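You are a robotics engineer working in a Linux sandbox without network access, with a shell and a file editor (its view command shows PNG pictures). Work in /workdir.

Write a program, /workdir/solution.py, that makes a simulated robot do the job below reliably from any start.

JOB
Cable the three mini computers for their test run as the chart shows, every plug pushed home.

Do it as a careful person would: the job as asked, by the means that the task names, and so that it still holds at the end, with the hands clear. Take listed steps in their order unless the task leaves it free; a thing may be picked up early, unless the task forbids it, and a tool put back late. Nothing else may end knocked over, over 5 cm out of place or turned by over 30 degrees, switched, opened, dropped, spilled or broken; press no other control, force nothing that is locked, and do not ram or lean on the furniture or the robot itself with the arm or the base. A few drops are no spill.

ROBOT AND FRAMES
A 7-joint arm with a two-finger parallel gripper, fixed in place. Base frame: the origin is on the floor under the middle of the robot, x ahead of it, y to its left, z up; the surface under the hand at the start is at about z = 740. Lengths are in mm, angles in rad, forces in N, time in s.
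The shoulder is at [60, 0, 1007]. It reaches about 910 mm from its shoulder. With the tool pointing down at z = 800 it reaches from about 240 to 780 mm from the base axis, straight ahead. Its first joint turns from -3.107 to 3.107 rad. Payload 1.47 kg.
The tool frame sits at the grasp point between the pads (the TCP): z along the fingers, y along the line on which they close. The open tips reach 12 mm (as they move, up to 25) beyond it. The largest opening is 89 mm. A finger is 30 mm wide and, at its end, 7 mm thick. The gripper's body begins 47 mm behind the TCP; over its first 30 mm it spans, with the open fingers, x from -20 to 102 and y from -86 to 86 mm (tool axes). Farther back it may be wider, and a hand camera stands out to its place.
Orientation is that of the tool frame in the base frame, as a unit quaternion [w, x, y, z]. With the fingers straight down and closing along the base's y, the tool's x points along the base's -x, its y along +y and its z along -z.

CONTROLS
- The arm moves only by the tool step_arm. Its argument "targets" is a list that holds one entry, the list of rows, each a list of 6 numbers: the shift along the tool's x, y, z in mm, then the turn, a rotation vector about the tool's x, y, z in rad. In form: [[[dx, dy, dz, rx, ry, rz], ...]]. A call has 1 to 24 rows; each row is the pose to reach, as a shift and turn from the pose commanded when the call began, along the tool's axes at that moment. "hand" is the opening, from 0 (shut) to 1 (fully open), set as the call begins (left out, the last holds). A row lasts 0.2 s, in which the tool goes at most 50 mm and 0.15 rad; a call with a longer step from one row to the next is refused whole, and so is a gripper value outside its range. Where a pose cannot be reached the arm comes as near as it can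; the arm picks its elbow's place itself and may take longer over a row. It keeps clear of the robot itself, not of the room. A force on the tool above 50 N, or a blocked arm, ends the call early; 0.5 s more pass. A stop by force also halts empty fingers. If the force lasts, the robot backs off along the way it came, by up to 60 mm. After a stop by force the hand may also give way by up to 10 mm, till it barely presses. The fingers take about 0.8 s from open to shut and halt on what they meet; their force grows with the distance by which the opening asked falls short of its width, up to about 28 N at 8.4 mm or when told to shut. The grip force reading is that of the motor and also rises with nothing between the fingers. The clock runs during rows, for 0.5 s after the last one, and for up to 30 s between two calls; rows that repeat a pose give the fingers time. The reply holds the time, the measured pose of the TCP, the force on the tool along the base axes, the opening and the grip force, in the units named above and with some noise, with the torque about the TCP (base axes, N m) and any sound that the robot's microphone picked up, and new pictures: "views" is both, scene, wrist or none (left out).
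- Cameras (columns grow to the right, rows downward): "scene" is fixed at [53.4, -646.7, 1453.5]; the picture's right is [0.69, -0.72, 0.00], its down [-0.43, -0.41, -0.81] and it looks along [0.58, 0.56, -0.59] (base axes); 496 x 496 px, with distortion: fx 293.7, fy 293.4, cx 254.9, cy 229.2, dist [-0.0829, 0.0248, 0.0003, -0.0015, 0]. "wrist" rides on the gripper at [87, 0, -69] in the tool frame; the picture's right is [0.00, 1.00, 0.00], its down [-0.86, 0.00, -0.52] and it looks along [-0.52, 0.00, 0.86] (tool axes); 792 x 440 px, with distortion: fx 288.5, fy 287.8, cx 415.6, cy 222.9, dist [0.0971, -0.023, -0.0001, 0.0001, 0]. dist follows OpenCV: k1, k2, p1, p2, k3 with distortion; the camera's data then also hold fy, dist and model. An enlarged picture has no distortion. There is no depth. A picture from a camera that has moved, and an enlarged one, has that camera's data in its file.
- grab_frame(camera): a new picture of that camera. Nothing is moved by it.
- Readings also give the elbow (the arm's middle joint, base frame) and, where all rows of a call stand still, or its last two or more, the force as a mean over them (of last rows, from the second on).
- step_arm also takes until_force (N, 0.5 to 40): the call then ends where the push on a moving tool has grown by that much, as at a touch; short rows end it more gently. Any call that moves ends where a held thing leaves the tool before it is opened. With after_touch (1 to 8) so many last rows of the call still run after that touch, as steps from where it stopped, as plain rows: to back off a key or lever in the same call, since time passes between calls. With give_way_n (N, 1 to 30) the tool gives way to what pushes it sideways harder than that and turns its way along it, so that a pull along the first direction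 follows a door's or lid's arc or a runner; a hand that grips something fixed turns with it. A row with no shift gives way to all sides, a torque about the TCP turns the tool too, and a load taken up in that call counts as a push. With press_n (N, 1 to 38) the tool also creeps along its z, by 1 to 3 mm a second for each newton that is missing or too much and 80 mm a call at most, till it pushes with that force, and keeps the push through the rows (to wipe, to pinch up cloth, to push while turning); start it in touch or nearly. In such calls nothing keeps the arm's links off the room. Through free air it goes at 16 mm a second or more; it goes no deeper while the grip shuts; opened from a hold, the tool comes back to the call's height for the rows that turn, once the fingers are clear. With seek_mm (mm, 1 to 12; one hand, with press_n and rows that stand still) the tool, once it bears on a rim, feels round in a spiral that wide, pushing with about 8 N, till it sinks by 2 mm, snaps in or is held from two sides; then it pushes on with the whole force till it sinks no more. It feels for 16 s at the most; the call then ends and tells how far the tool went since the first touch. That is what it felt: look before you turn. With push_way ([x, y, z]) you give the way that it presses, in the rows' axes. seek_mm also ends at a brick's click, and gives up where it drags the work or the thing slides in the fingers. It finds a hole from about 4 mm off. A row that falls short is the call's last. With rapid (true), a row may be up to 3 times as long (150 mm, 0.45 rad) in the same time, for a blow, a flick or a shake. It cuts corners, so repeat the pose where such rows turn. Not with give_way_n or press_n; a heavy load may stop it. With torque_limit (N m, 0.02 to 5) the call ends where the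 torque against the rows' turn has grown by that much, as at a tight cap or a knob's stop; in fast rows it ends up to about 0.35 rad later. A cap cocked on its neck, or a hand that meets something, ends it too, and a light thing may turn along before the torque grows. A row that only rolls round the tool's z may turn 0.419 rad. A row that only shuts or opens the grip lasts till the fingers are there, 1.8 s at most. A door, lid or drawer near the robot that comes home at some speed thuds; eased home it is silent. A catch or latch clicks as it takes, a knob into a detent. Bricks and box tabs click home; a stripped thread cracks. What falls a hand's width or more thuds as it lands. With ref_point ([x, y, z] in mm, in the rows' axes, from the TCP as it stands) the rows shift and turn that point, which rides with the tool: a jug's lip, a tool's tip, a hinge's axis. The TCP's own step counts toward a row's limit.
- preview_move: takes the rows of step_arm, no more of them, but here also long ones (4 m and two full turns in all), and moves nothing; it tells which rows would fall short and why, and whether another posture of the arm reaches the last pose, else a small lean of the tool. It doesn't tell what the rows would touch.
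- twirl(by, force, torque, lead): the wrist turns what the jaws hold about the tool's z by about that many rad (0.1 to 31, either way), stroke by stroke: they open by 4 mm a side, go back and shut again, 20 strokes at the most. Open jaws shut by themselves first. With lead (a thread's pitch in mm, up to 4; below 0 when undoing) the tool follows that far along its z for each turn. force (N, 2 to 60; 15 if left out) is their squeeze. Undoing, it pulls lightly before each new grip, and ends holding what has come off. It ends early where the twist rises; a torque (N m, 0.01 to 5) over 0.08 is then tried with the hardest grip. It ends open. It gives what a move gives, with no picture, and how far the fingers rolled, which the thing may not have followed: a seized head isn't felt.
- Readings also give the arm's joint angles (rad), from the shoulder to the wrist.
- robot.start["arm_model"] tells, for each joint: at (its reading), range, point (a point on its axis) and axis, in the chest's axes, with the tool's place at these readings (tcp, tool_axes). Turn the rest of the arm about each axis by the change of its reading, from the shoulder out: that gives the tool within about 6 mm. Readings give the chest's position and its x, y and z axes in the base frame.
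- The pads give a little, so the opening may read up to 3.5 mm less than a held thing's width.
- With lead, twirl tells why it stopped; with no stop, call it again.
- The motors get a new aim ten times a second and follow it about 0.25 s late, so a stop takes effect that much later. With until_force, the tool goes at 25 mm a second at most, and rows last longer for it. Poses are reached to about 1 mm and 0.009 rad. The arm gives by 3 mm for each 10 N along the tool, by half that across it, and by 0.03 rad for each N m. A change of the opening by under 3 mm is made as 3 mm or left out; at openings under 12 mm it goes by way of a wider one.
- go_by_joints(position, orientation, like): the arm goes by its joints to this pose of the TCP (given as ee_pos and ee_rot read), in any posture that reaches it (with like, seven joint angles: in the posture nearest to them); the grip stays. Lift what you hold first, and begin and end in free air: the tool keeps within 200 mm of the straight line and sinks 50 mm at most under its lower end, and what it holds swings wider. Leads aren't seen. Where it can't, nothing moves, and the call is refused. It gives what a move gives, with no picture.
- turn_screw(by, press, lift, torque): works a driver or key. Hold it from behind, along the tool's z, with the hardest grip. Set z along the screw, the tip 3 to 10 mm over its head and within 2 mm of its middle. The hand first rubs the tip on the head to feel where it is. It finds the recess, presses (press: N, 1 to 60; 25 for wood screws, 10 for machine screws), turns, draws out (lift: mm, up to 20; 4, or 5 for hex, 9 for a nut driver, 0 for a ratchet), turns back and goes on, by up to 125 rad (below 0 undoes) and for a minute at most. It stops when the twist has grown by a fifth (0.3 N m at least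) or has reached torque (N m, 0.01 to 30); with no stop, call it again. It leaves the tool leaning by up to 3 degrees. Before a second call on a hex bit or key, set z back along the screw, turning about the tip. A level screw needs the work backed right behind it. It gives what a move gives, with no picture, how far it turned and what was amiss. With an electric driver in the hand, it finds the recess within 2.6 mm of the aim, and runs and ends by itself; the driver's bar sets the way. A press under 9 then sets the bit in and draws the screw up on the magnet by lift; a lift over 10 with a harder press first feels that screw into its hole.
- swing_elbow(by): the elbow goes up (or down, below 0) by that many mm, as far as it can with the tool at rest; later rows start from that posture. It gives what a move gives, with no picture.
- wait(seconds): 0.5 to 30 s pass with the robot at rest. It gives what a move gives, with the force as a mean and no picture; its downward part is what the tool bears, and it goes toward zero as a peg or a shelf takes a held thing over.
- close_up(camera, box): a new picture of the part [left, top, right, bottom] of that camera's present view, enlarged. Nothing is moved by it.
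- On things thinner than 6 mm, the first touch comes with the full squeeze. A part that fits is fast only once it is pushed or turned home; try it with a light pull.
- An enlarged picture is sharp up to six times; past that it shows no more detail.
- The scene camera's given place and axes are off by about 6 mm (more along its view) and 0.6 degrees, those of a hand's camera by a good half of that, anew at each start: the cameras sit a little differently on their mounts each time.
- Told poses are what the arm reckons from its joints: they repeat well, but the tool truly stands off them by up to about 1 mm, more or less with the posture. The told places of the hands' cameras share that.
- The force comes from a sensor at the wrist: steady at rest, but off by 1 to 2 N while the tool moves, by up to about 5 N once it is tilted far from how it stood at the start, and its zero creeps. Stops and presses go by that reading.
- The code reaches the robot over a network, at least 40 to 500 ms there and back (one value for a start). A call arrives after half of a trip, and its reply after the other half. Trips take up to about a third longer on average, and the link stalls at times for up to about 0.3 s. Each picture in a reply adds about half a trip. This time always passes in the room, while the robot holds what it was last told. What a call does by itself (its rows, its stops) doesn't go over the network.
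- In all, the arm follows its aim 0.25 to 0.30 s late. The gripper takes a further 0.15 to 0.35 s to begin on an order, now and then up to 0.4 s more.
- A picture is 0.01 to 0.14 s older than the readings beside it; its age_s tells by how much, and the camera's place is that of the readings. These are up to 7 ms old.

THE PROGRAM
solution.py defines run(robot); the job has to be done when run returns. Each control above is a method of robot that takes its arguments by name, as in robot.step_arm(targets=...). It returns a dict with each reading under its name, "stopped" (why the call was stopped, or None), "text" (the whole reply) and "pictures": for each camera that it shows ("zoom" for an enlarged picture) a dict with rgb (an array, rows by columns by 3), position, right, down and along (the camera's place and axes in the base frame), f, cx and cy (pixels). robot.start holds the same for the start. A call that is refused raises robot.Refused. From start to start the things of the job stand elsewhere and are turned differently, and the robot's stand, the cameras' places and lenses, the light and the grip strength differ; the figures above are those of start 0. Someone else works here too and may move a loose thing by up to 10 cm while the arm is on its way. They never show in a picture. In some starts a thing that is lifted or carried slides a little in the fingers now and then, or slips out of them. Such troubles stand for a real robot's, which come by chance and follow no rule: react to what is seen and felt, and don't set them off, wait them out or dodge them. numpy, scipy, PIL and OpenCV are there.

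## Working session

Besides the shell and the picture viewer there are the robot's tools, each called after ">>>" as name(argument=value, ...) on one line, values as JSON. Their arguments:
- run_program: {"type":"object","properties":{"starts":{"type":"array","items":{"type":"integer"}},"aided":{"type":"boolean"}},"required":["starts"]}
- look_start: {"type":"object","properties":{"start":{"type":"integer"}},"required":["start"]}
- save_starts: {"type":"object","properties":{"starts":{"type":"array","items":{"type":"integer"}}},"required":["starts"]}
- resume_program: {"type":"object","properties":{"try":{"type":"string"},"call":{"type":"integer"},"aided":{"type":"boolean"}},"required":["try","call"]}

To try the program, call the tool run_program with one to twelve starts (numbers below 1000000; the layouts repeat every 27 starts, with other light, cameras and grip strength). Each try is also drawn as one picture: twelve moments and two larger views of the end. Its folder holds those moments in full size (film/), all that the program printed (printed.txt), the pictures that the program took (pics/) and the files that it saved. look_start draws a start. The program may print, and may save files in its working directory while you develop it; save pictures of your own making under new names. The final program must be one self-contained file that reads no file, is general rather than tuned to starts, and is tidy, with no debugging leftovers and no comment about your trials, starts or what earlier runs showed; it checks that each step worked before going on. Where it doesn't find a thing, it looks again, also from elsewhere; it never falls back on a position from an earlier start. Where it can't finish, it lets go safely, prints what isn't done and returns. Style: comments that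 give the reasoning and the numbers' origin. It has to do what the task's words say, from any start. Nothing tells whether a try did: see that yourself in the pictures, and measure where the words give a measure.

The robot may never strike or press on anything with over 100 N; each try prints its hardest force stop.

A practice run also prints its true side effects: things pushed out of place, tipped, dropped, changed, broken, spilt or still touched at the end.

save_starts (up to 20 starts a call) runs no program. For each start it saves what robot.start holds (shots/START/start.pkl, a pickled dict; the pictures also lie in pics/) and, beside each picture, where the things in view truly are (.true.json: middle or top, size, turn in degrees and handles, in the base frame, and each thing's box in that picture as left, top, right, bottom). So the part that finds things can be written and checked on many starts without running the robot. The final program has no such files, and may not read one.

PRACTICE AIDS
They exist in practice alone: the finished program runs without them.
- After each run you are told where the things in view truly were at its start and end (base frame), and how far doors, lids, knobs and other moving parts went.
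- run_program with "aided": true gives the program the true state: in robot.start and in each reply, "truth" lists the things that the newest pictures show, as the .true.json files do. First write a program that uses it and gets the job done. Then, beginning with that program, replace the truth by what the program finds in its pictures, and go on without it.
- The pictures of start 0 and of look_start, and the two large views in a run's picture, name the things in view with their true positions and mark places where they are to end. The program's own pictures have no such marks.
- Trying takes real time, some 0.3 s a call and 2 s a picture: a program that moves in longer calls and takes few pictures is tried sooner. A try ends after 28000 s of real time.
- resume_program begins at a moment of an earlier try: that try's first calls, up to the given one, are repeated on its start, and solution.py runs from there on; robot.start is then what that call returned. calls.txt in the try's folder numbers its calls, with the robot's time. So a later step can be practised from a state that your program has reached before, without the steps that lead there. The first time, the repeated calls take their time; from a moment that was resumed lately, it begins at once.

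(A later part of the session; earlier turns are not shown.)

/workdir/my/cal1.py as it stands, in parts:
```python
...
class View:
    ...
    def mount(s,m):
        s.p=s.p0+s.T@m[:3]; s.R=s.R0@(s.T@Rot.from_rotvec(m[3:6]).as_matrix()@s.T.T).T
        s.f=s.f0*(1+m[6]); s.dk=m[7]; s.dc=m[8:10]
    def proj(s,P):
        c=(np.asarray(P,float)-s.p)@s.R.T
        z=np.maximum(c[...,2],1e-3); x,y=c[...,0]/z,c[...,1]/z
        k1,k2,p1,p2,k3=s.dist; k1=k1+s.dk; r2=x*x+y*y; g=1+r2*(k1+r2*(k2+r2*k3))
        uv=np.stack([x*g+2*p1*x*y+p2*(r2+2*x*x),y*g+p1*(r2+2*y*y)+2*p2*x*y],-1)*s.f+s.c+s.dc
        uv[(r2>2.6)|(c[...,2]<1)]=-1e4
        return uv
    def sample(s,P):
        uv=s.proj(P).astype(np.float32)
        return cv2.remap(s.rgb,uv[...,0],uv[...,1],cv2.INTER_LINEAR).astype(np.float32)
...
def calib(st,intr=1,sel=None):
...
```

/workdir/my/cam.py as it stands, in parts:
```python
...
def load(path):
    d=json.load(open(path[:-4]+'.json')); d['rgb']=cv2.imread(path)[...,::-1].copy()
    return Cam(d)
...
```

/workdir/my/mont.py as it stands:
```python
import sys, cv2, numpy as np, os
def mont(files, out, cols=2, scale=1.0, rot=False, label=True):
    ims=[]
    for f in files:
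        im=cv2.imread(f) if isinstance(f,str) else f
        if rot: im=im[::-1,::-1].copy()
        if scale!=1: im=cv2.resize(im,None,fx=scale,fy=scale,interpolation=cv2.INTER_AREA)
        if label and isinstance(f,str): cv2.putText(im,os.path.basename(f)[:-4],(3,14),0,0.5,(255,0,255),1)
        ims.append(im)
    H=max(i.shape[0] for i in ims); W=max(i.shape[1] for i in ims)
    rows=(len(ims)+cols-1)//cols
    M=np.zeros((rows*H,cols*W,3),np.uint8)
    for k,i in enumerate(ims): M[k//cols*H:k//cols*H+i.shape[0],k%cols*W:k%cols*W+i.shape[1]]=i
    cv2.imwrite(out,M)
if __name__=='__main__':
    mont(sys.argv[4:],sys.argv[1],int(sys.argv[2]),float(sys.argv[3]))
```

View /workdir/my/b.png

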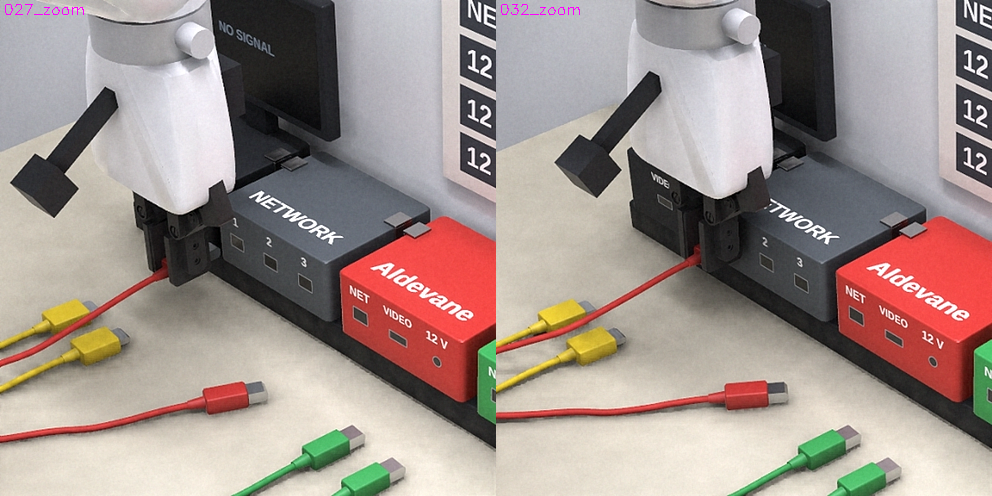

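```bash
cd /workdir/my; python mont.py b.png 2 0.9 ../runs/005_start0/pics/{022_wrist,023_zoom,025_wrist,026_zoom,029_zoom,031_zoom,034_wrist,035_wrist}.png; cat ../runs/005_start0/pics/026_zoom.json | tr -d ' \n'; cat ../runs/005_start0/pics/025_wrist.json | tr -d ' \n'
```

```text
{"position":[543.5,200.9,879.2],"right":[-0.0016,1.0,-0.003],"down":[0.8558,0.0029,0.5173],"along":[0.5173,-0.0017,-0.8558],"f":1744.2,"cx":393.6,"cy":-279.7,"age_s":0.048}{"position":[543.6,201.0,879.0],"right":[-0.0014,1.0,-0.0032],"down":[0.8561,0.0028,0.5169],"along":[0.5169,-0.0019,-0.8561],"f":288.5,"cx":415.6,"cy":222.9,"fy":287.8,"dist":[0.0971,-0.023,-0.0001,0.0001,0],"model":"radial","age_s":0.019}
```

View /workdir/my/b.png

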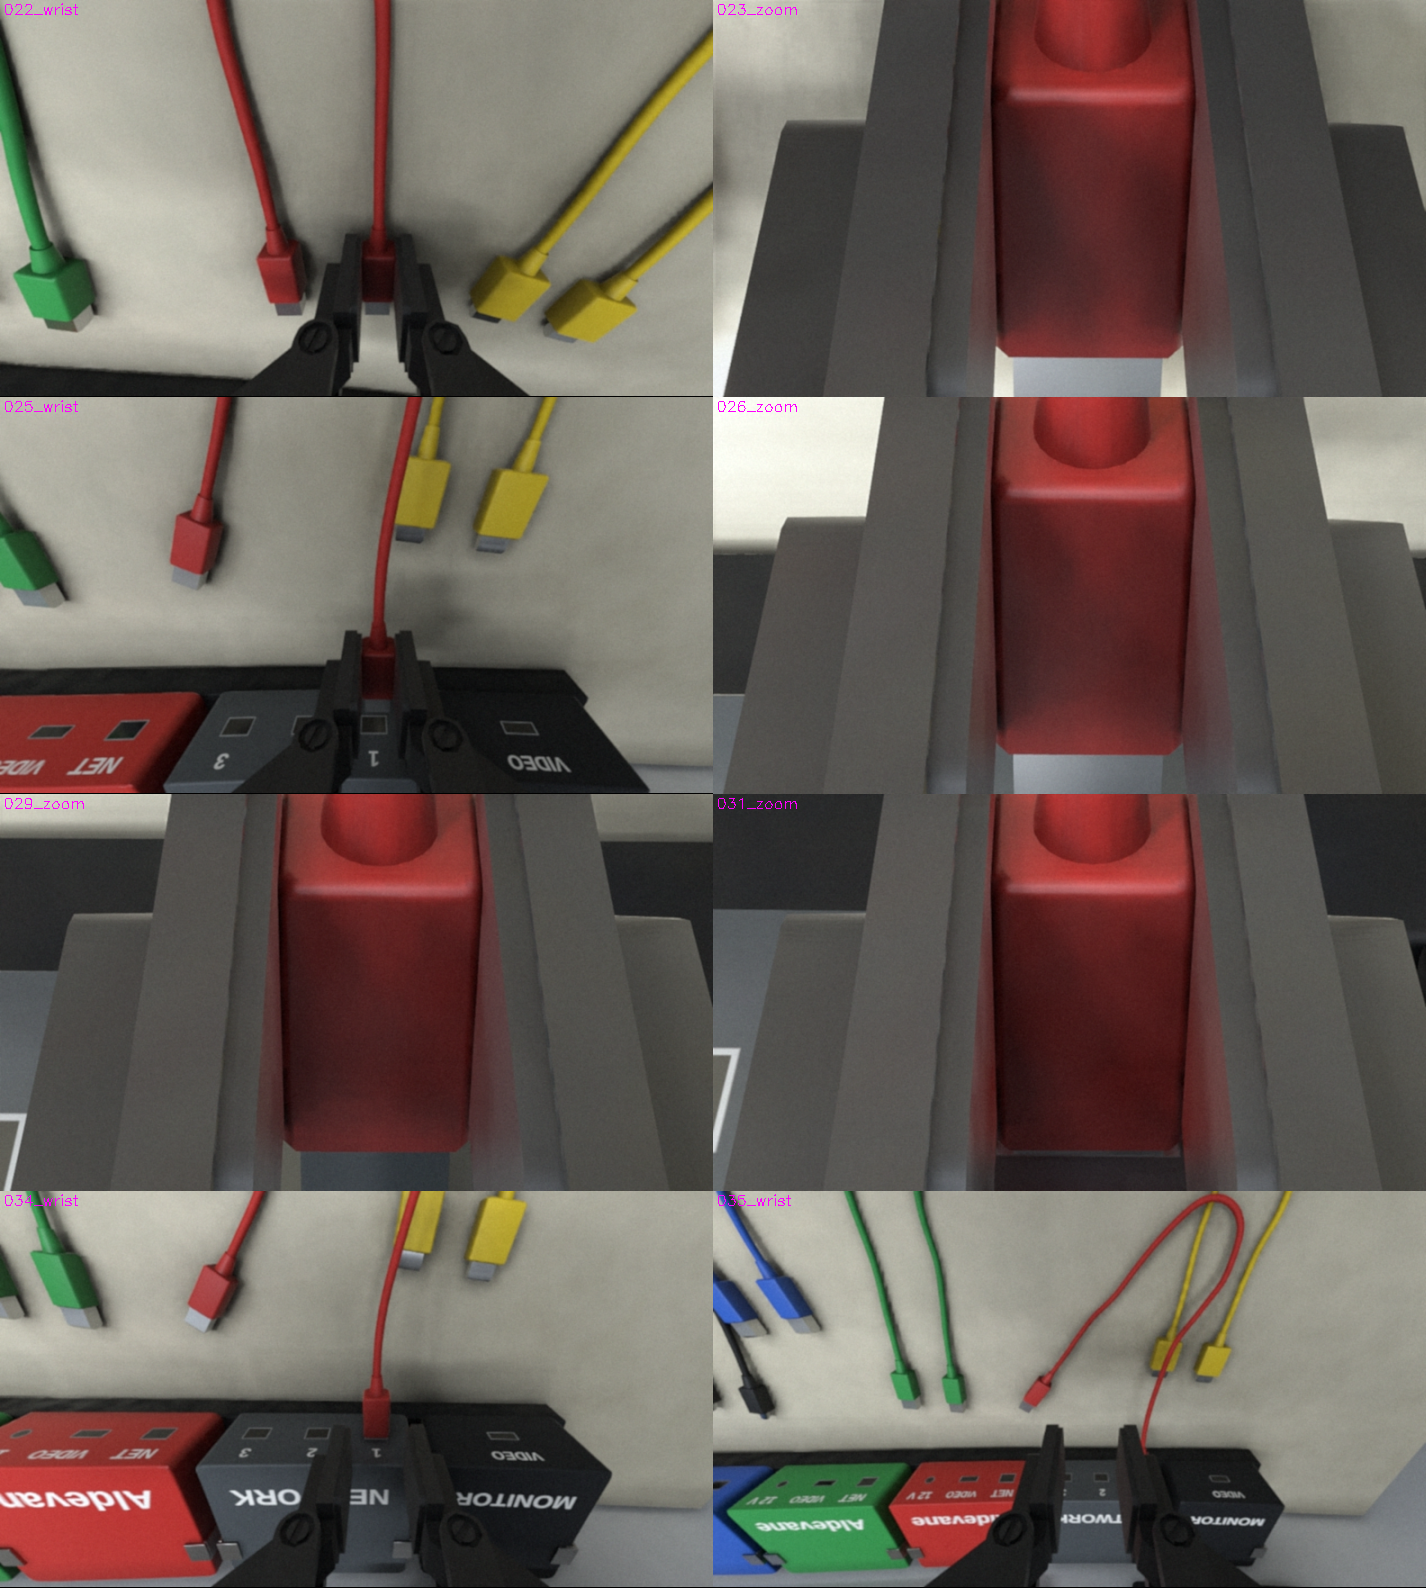

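```bash
cd /workdir/my
cat > prep7.py <<'E'
from cal1 import *
out={}
for st in (10,18,23,12,3,20,25,4,22,8,13,24):
    x,e,sd,obs,n1,e1,log,V=calib(st,0); out[st]=x
pickle.dump(out,open('cal7.pkl','wb'))
E
python prep7.py 2>/dev/null
cat > t.py <<'E'
from cal1 import *
from mont import mont
ims=[]
for st in (10,18,23,12,3,20,25,4,22,8,13,24):
    s,log=pickle.load(open(f'../runs/007_start{st}/log.pkl','rb'))
    L=[r for t,r in log if t=='shut']
    ims.append(L[0]['pictures']['wrist']['rgb'][...,::-1].copy())
mont(ims,'a.png',3,0.8)
E
python t.py
```

```text
(no output)
```

View /workdir/my/a.png

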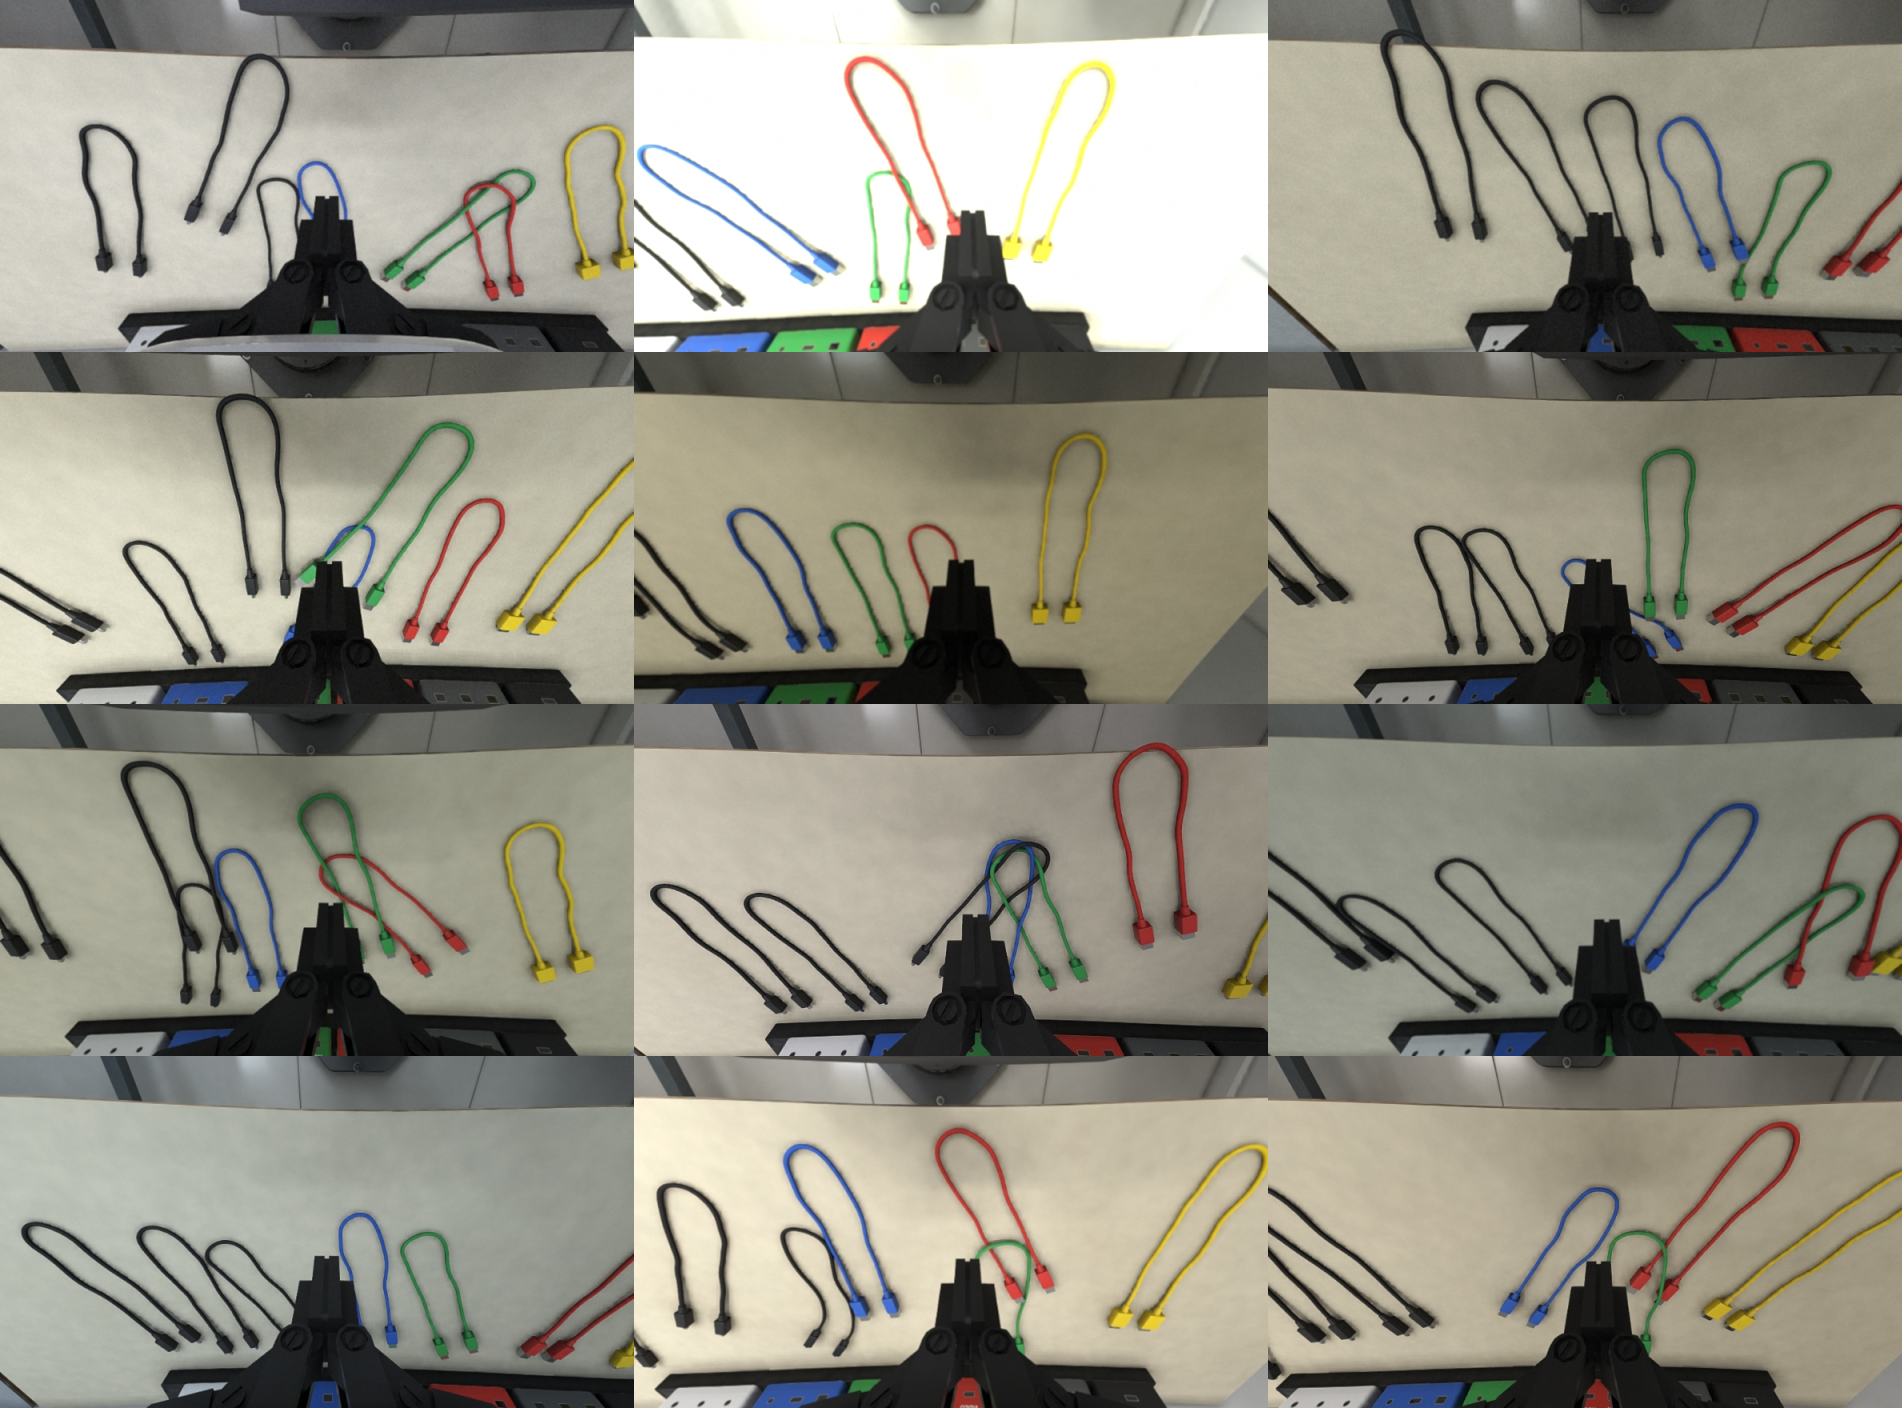

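```bash
cd /workdir/my; cat > t.py <<'E'
from cal1 import *
X=pickle.load(open('cal7.pkl','rb'))
ys=np.arange(-160,160,0.33); zs=np.arange(40,-70,-0.33)
out=[]
for st in (24,10,22):
    s,log=pickle.load(open(f'../runs/007_start{st}/log.pkl','rb'))
    L=[r for t,r in log if t!='shut']; A=np.array([r['pictures']['wrist']['rgb'] for r in L]).astype(float)
    v=View(L[0]); v.mount(X[st][:10]); v.rgb=A.mean(0).astype(np.uint8)
    P=np.stack(np.broadcast_arrays(0.,ys[None],zs[:,None]),-1)@v.T.T+v.t
    im=np.clip(v.sample(P)*1.6,0,255).astype(np.uint8)[...,::-1].copy()
    for y in range(-160,160,20): cv2.line(im,(int((y+160)/.33),0),(int((y+160)/.33),400),(0,0,255) if y else (255,0,0),1)
    for z in range(40,-70,-20): cv2.line(im,(0,int((40-z)/.33)),(1000,int((40-z)/.33)),(0,0,255) if z else (255,0,0),1)
    out.append(im)
cv2.imwrite('a.png',np.vstack(out))
E
python t.py
```

```text
(no output)
```

View /workdir/my/a.png

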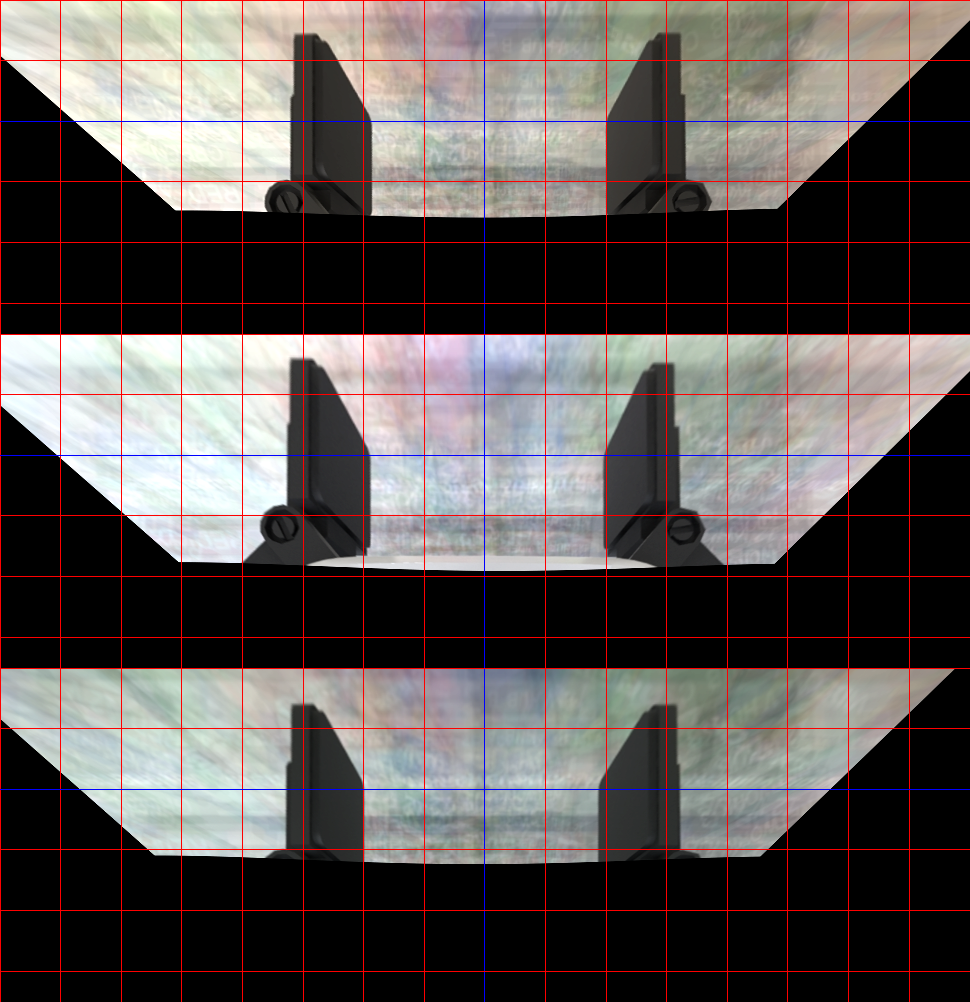

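```bash
cd /workdir/my; cat > lab1.py <<'E'
from cal1 import *
X=pickle.load(open('cal7.pkl','rb'))
def loadv(st,tag='survey'):
    s,log=pickle.load(open(f'../runs/007_start{st}/log.pkl','rb'))
    V=[View(r) for t,r in log if t==tag]
    for v in V: v.mount(X[st][:10])
    return V,X[st][10:],log
def feats(v,face):
    c=np.array([[face-395,-700,740],[face-12,-700,740],[face-12,600,740],[face-395,600,740]])
    xs,ys=np.meshgrid(np.arange(face-390,face-20,10),np.arange(-450,400,10))
    uv=v.proj(np.stack([xs,ys,0*xs+740],-1)).reshape(-1,2).round().astype(int)
    uv=uv[(uv[:,0]>=0)&(uv[:,0]<792)&(uv[:,1]>=0)&(uv[:,1]<250)]
    im=cv2.GaussianBlur(v.rgb.astype(np.float32),(0,0),0.6)
    im/=np.median(im[uv[:,1],uv[:,0]],0)
    lo,hi=im.min(-1),im.max(-1)
    ref=cv2.GaussianBlur(cv2.morphologyEx(cv2.GaussianBlur(lo,(0,0),2),cv2.MORPH_CLOSE,np.ones((55,55))),(0,0),6)
    return im/ref[...,None]
if __name__=='__main__':
    rows=[]
    for st,i,x0,y0 in ((4,7,250,180),(8,7,60,150),(18,3,300,60),(3,4,150,80),(22,4,200,60),(24,3,200,40)):
        V,r,_=loadv(st); v=V[i]; F=feats(v,r[0])
        hi,lo=F.max(-1),F.min(-1); sat=(hi-lo)/hi
        cr=lambda a:cv2.resize(a[y0:y0+130,x0:x0+250],None,fx=2.5,fy=2.5,interpolation=cv2.INTER_NEAREST)
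        cm=lambda a:cv2.applyColorMap(np.clip(np.floor(a*10)*25.5,0,255).astype(np.uint8),cv2.COLORMAP_TURBO)
        rows.append(np.hstack([cr(v.rgb[...,::-1]),cr(cm(hi)),cr(cm(sat))]))
    cv2.imwrite('a.png',np.vstack(rows))
E
python lab1.py
```

```text
(no output)
```

View /workdir/my/a.png

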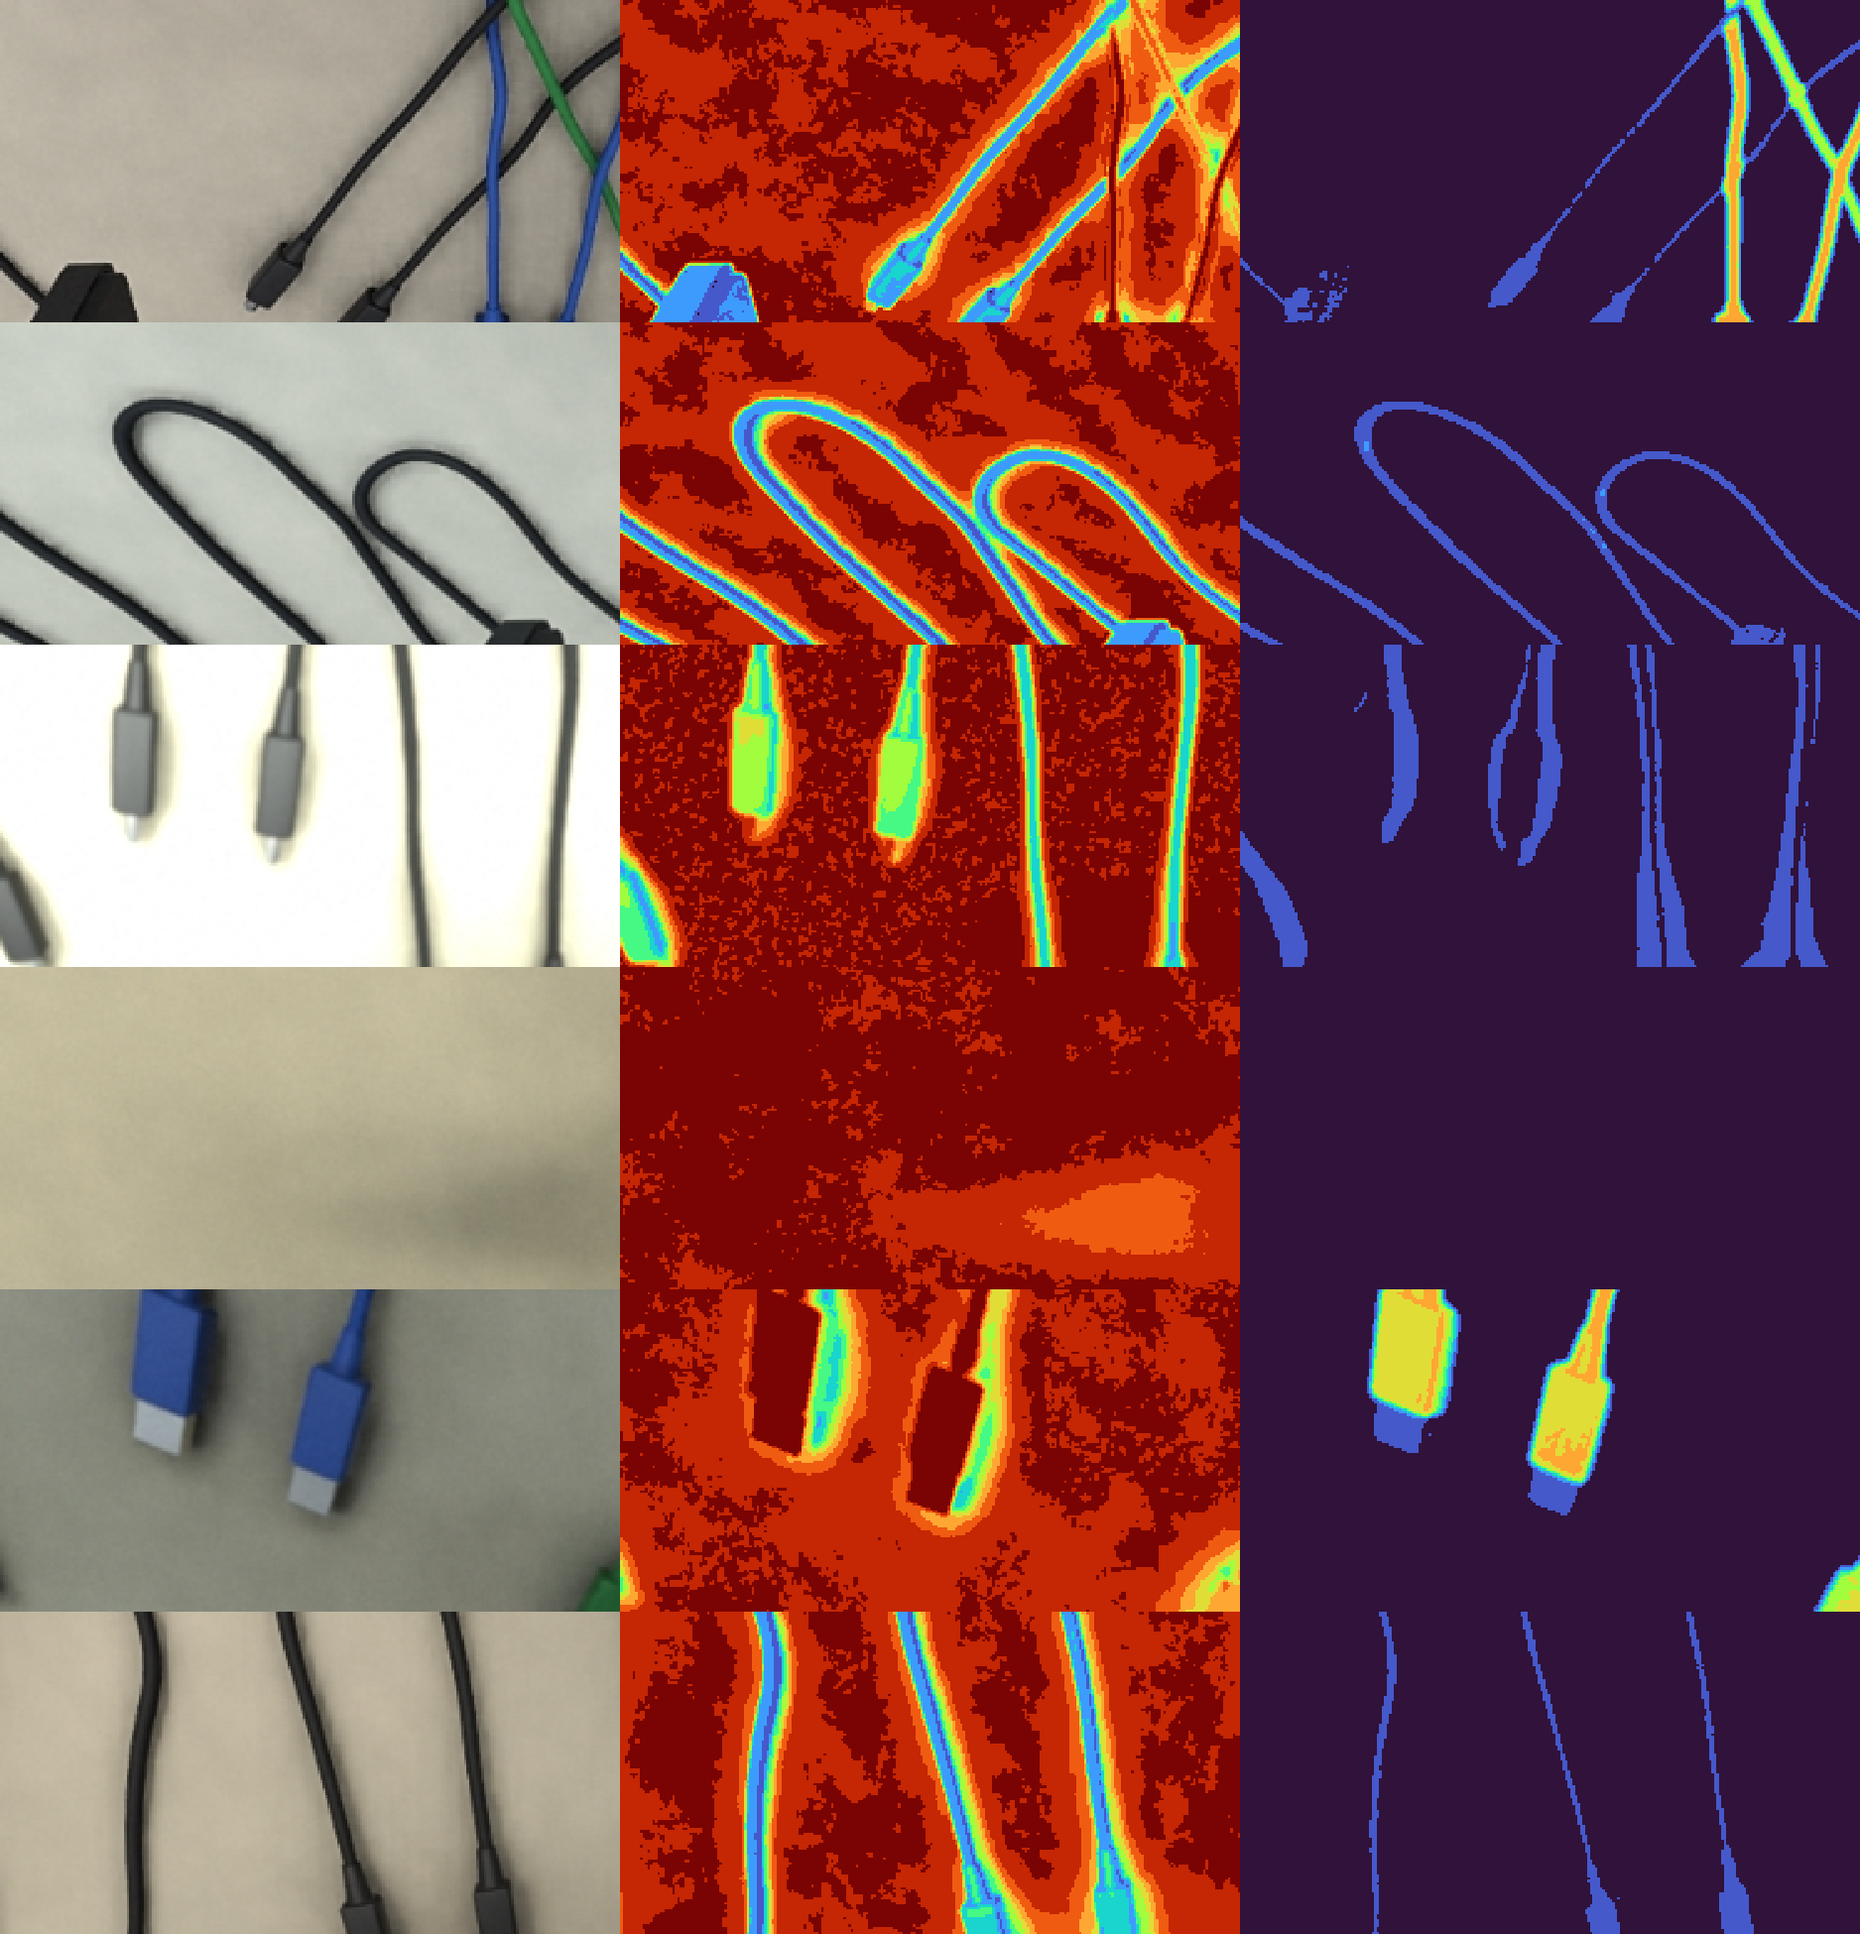

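```bash
cd /workdir/my; cat > t.py <<'E'
from lab1 import *
def truthplugs(log):
    out=[]
    for t,r in log:
        for q in r['truth']:
            if 'plug' in q['name'] and not any(np.linalg.norm(np.array(q['centre'])-o['centre'])<5 for o in out): out.append(q)
    return out
def feats2(v,face):
    xs,ys=np.meshgrid(np.arange(face-390,face-20,3),np.arange(-450,400,3))
    uv=v.proj(np.stack([xs,ys,0*xs+740],-1)).reshape(-1,2).round().astype(int)
    uv=uv[(uv[:,0]>=0)&(uv[:,0]<792)&(uv[:,1]>=0)&(uv[:,1]<250)]
    im=cv2.GaussianBlur(v.rgb.astype(np.float32),(0,0),0.6)+1
    s=im[uv[:,1],uv[:,0]]; med=np.median(s,0)
    ok=(s.max(1)<250)&(s.min(1)>0.6*med.min())
    tint=np.median(s[ok]/s[ok][:,1:2],0) if ok.sum()>10 else np.ones(3)
    im/=tint
    lo=im[...,:2].min(-1)
    ref=cv2.GaussianBlur(cv2.morphologyEx(cv2.GaussianBlur(im.min(-1),(0,0),2),cv2.MORPH_CLOSE,np.ones((55,55))),(0,0),6)
    return im/ref[...,None],med,tint
if __name__=='__main__':
  np.set_printoptions(suppress=True,precision=2,linewidth=200)
  for st in X:
    V,r,log=loadv(st); T=truthplugs(log); top=[];sh=[];meds=[]
    for v in V:
        F,med,tint=feats2(v,r[0]); meds.append(med)
        for q in T:
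            a=np.radians(q['yaw']+90); d=np.array([np.cos(a),np.sin(a),0]); n=np.array([-d[1],d[0],0]); c=np.array(q['centre'])+d*(0 if 'net' in q['name'] else 2)
            w=q['size'][0]/2
            if 'black' in q['name']: P=[c+d*s+n*t+[0,0,6] for s in(-8,0,8) for t in(-2,2)]
            else: P=[c+d*s+n*t*(w+k)+[0,0,-6] for s in(-8,0,8) for t in(-1,1) for k in(2,3.5)]
            uv=v.proj(np.array(P)).round().astype(int)
            if (uv[:,0]<0).any() or (uv[:,0]>791).any() or (uv[:,1]<0).any() or (uv[:,1]>250).any(): continue
            (top if 'black' in q['name'] else sh).extend(F[uv[:,1],uv[:,0]])
    top=np.array(top);sh=np.array(sh); sh=sh[(sh.max(1)-sh.min(1))/sh.max(1)<0.3]; shd=sh[sh[:,1]<0.6]
    pc=lambda a,p:np.percentile(a,p) if len(a) else 0
    print(st,np.median(meds,0).round(),'top g',pc(top[:,1],[5,50,95]),'b/r',pc(top[:,2]/top[:,0],[5,50,95]),'| shadow g',pc(sh[:,1],[1,5,25]),'b/r',pc(shd[:,2]/shd[:,0],[5,50,95]))
E
cp t.py lab2.py; python t.py
python - <<'E'
import cv2,numpy as np
print([int(np.percentile(cv2.imread(f'/workdir/shots/{i}/pics/000_wrist.png')[:250,:,1],70)) for i in range(40)])
E
```

```text
10 [173. 171. 163.] top g [0.26 0.32 0.99] b/r [1.01 1.16 1.27] | shadow g [0.4  0.48 0.65] b/r [0.85 0.98 1.27]
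18 [256. 256. 256.] top g [0.32 0.4  0.65] b/r [1.04 1.18 1.21] | shadow g [0.47 0.54 0.69] b/r [0.92 0.97 1.01]
23 [146. 143. 126.] top g [0.31 0.37 0.6 ] b/r [1.06 1.19 1.21] | shadow g [0.44 0.49 0.59] b/r [0.91 0.99 1.11]
12 [174. 170. 152.] top g [0.26 0.43 0.5 ] b/r [1.15 1.19 1.22] | shadow g [0.41 0.46 0.59] b/r [0.91 0.99 1.04]
3 [147. 140. 115.] top g [0.26 0.29 0.49] b/r [1.05 1.17 1.21] | shadow g [0.36 0.4  0.53] b/r [0.79 0.96 1.02]
20 [157. 151. 131.] top g [0.25 0.28 0.69] b/r [1.02 1.19 1.24] | shadow g [0.37 0.48 0.61] b/r [0.88 0.99 1.06]
25 [156. 156. 139.] top g [0.25 0.34 0.44] b/r [1.15 1.2  1.25] | shadow g [0.38 0.42 0.55] b/r [0.88 1.01 1.17]
4 [160. 154. 141.] top g [0.29 0.35 0.42] b/r [1.17 1.19 1.2 ] | shadow g [0.27 0.35 0.53] b/r [0.88 0.99 1.15]
22 [137. 139. 126.] top g [0.25 0.29 0.34] b/r [1.13 1.2  1.23] | shadow g [0.4  0.49 0.59] b/r [0.85 0.98 1.03]
8 [157. 161. 152.] top g [0.26 0.29 0.33] b/r [1.18 1.23 1.28] | shadow g [0.39 0.45 0.6 ] b/r [0.86 1.01 1.05]
13 [201. 191. 169.] top g [0.27 0.3  0.69] b/r [1.01 1.15 1.22] | shadow g [0.48 0.56 0.65] b/r [0.92 0.97 1.01]
24 [154. 146. 126.] top g [0.25 0.31 0.37] b/r [1.06 1.17 1.2 ] | shadow g [0.31 0.35 0.48] b/r [0.84 1.   1.07]
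[175, 152, 155, 157, 157, 129, 153, 147, 177, 191, 161, 143, 174, 221, 207, 172, 166, 147, 255, 219, 142, 164, 149, 151, 169, 154, 153, 153, 169, 173, 162, 179, 160, 187, 138, 180, 193, 180, 139, 164]
```

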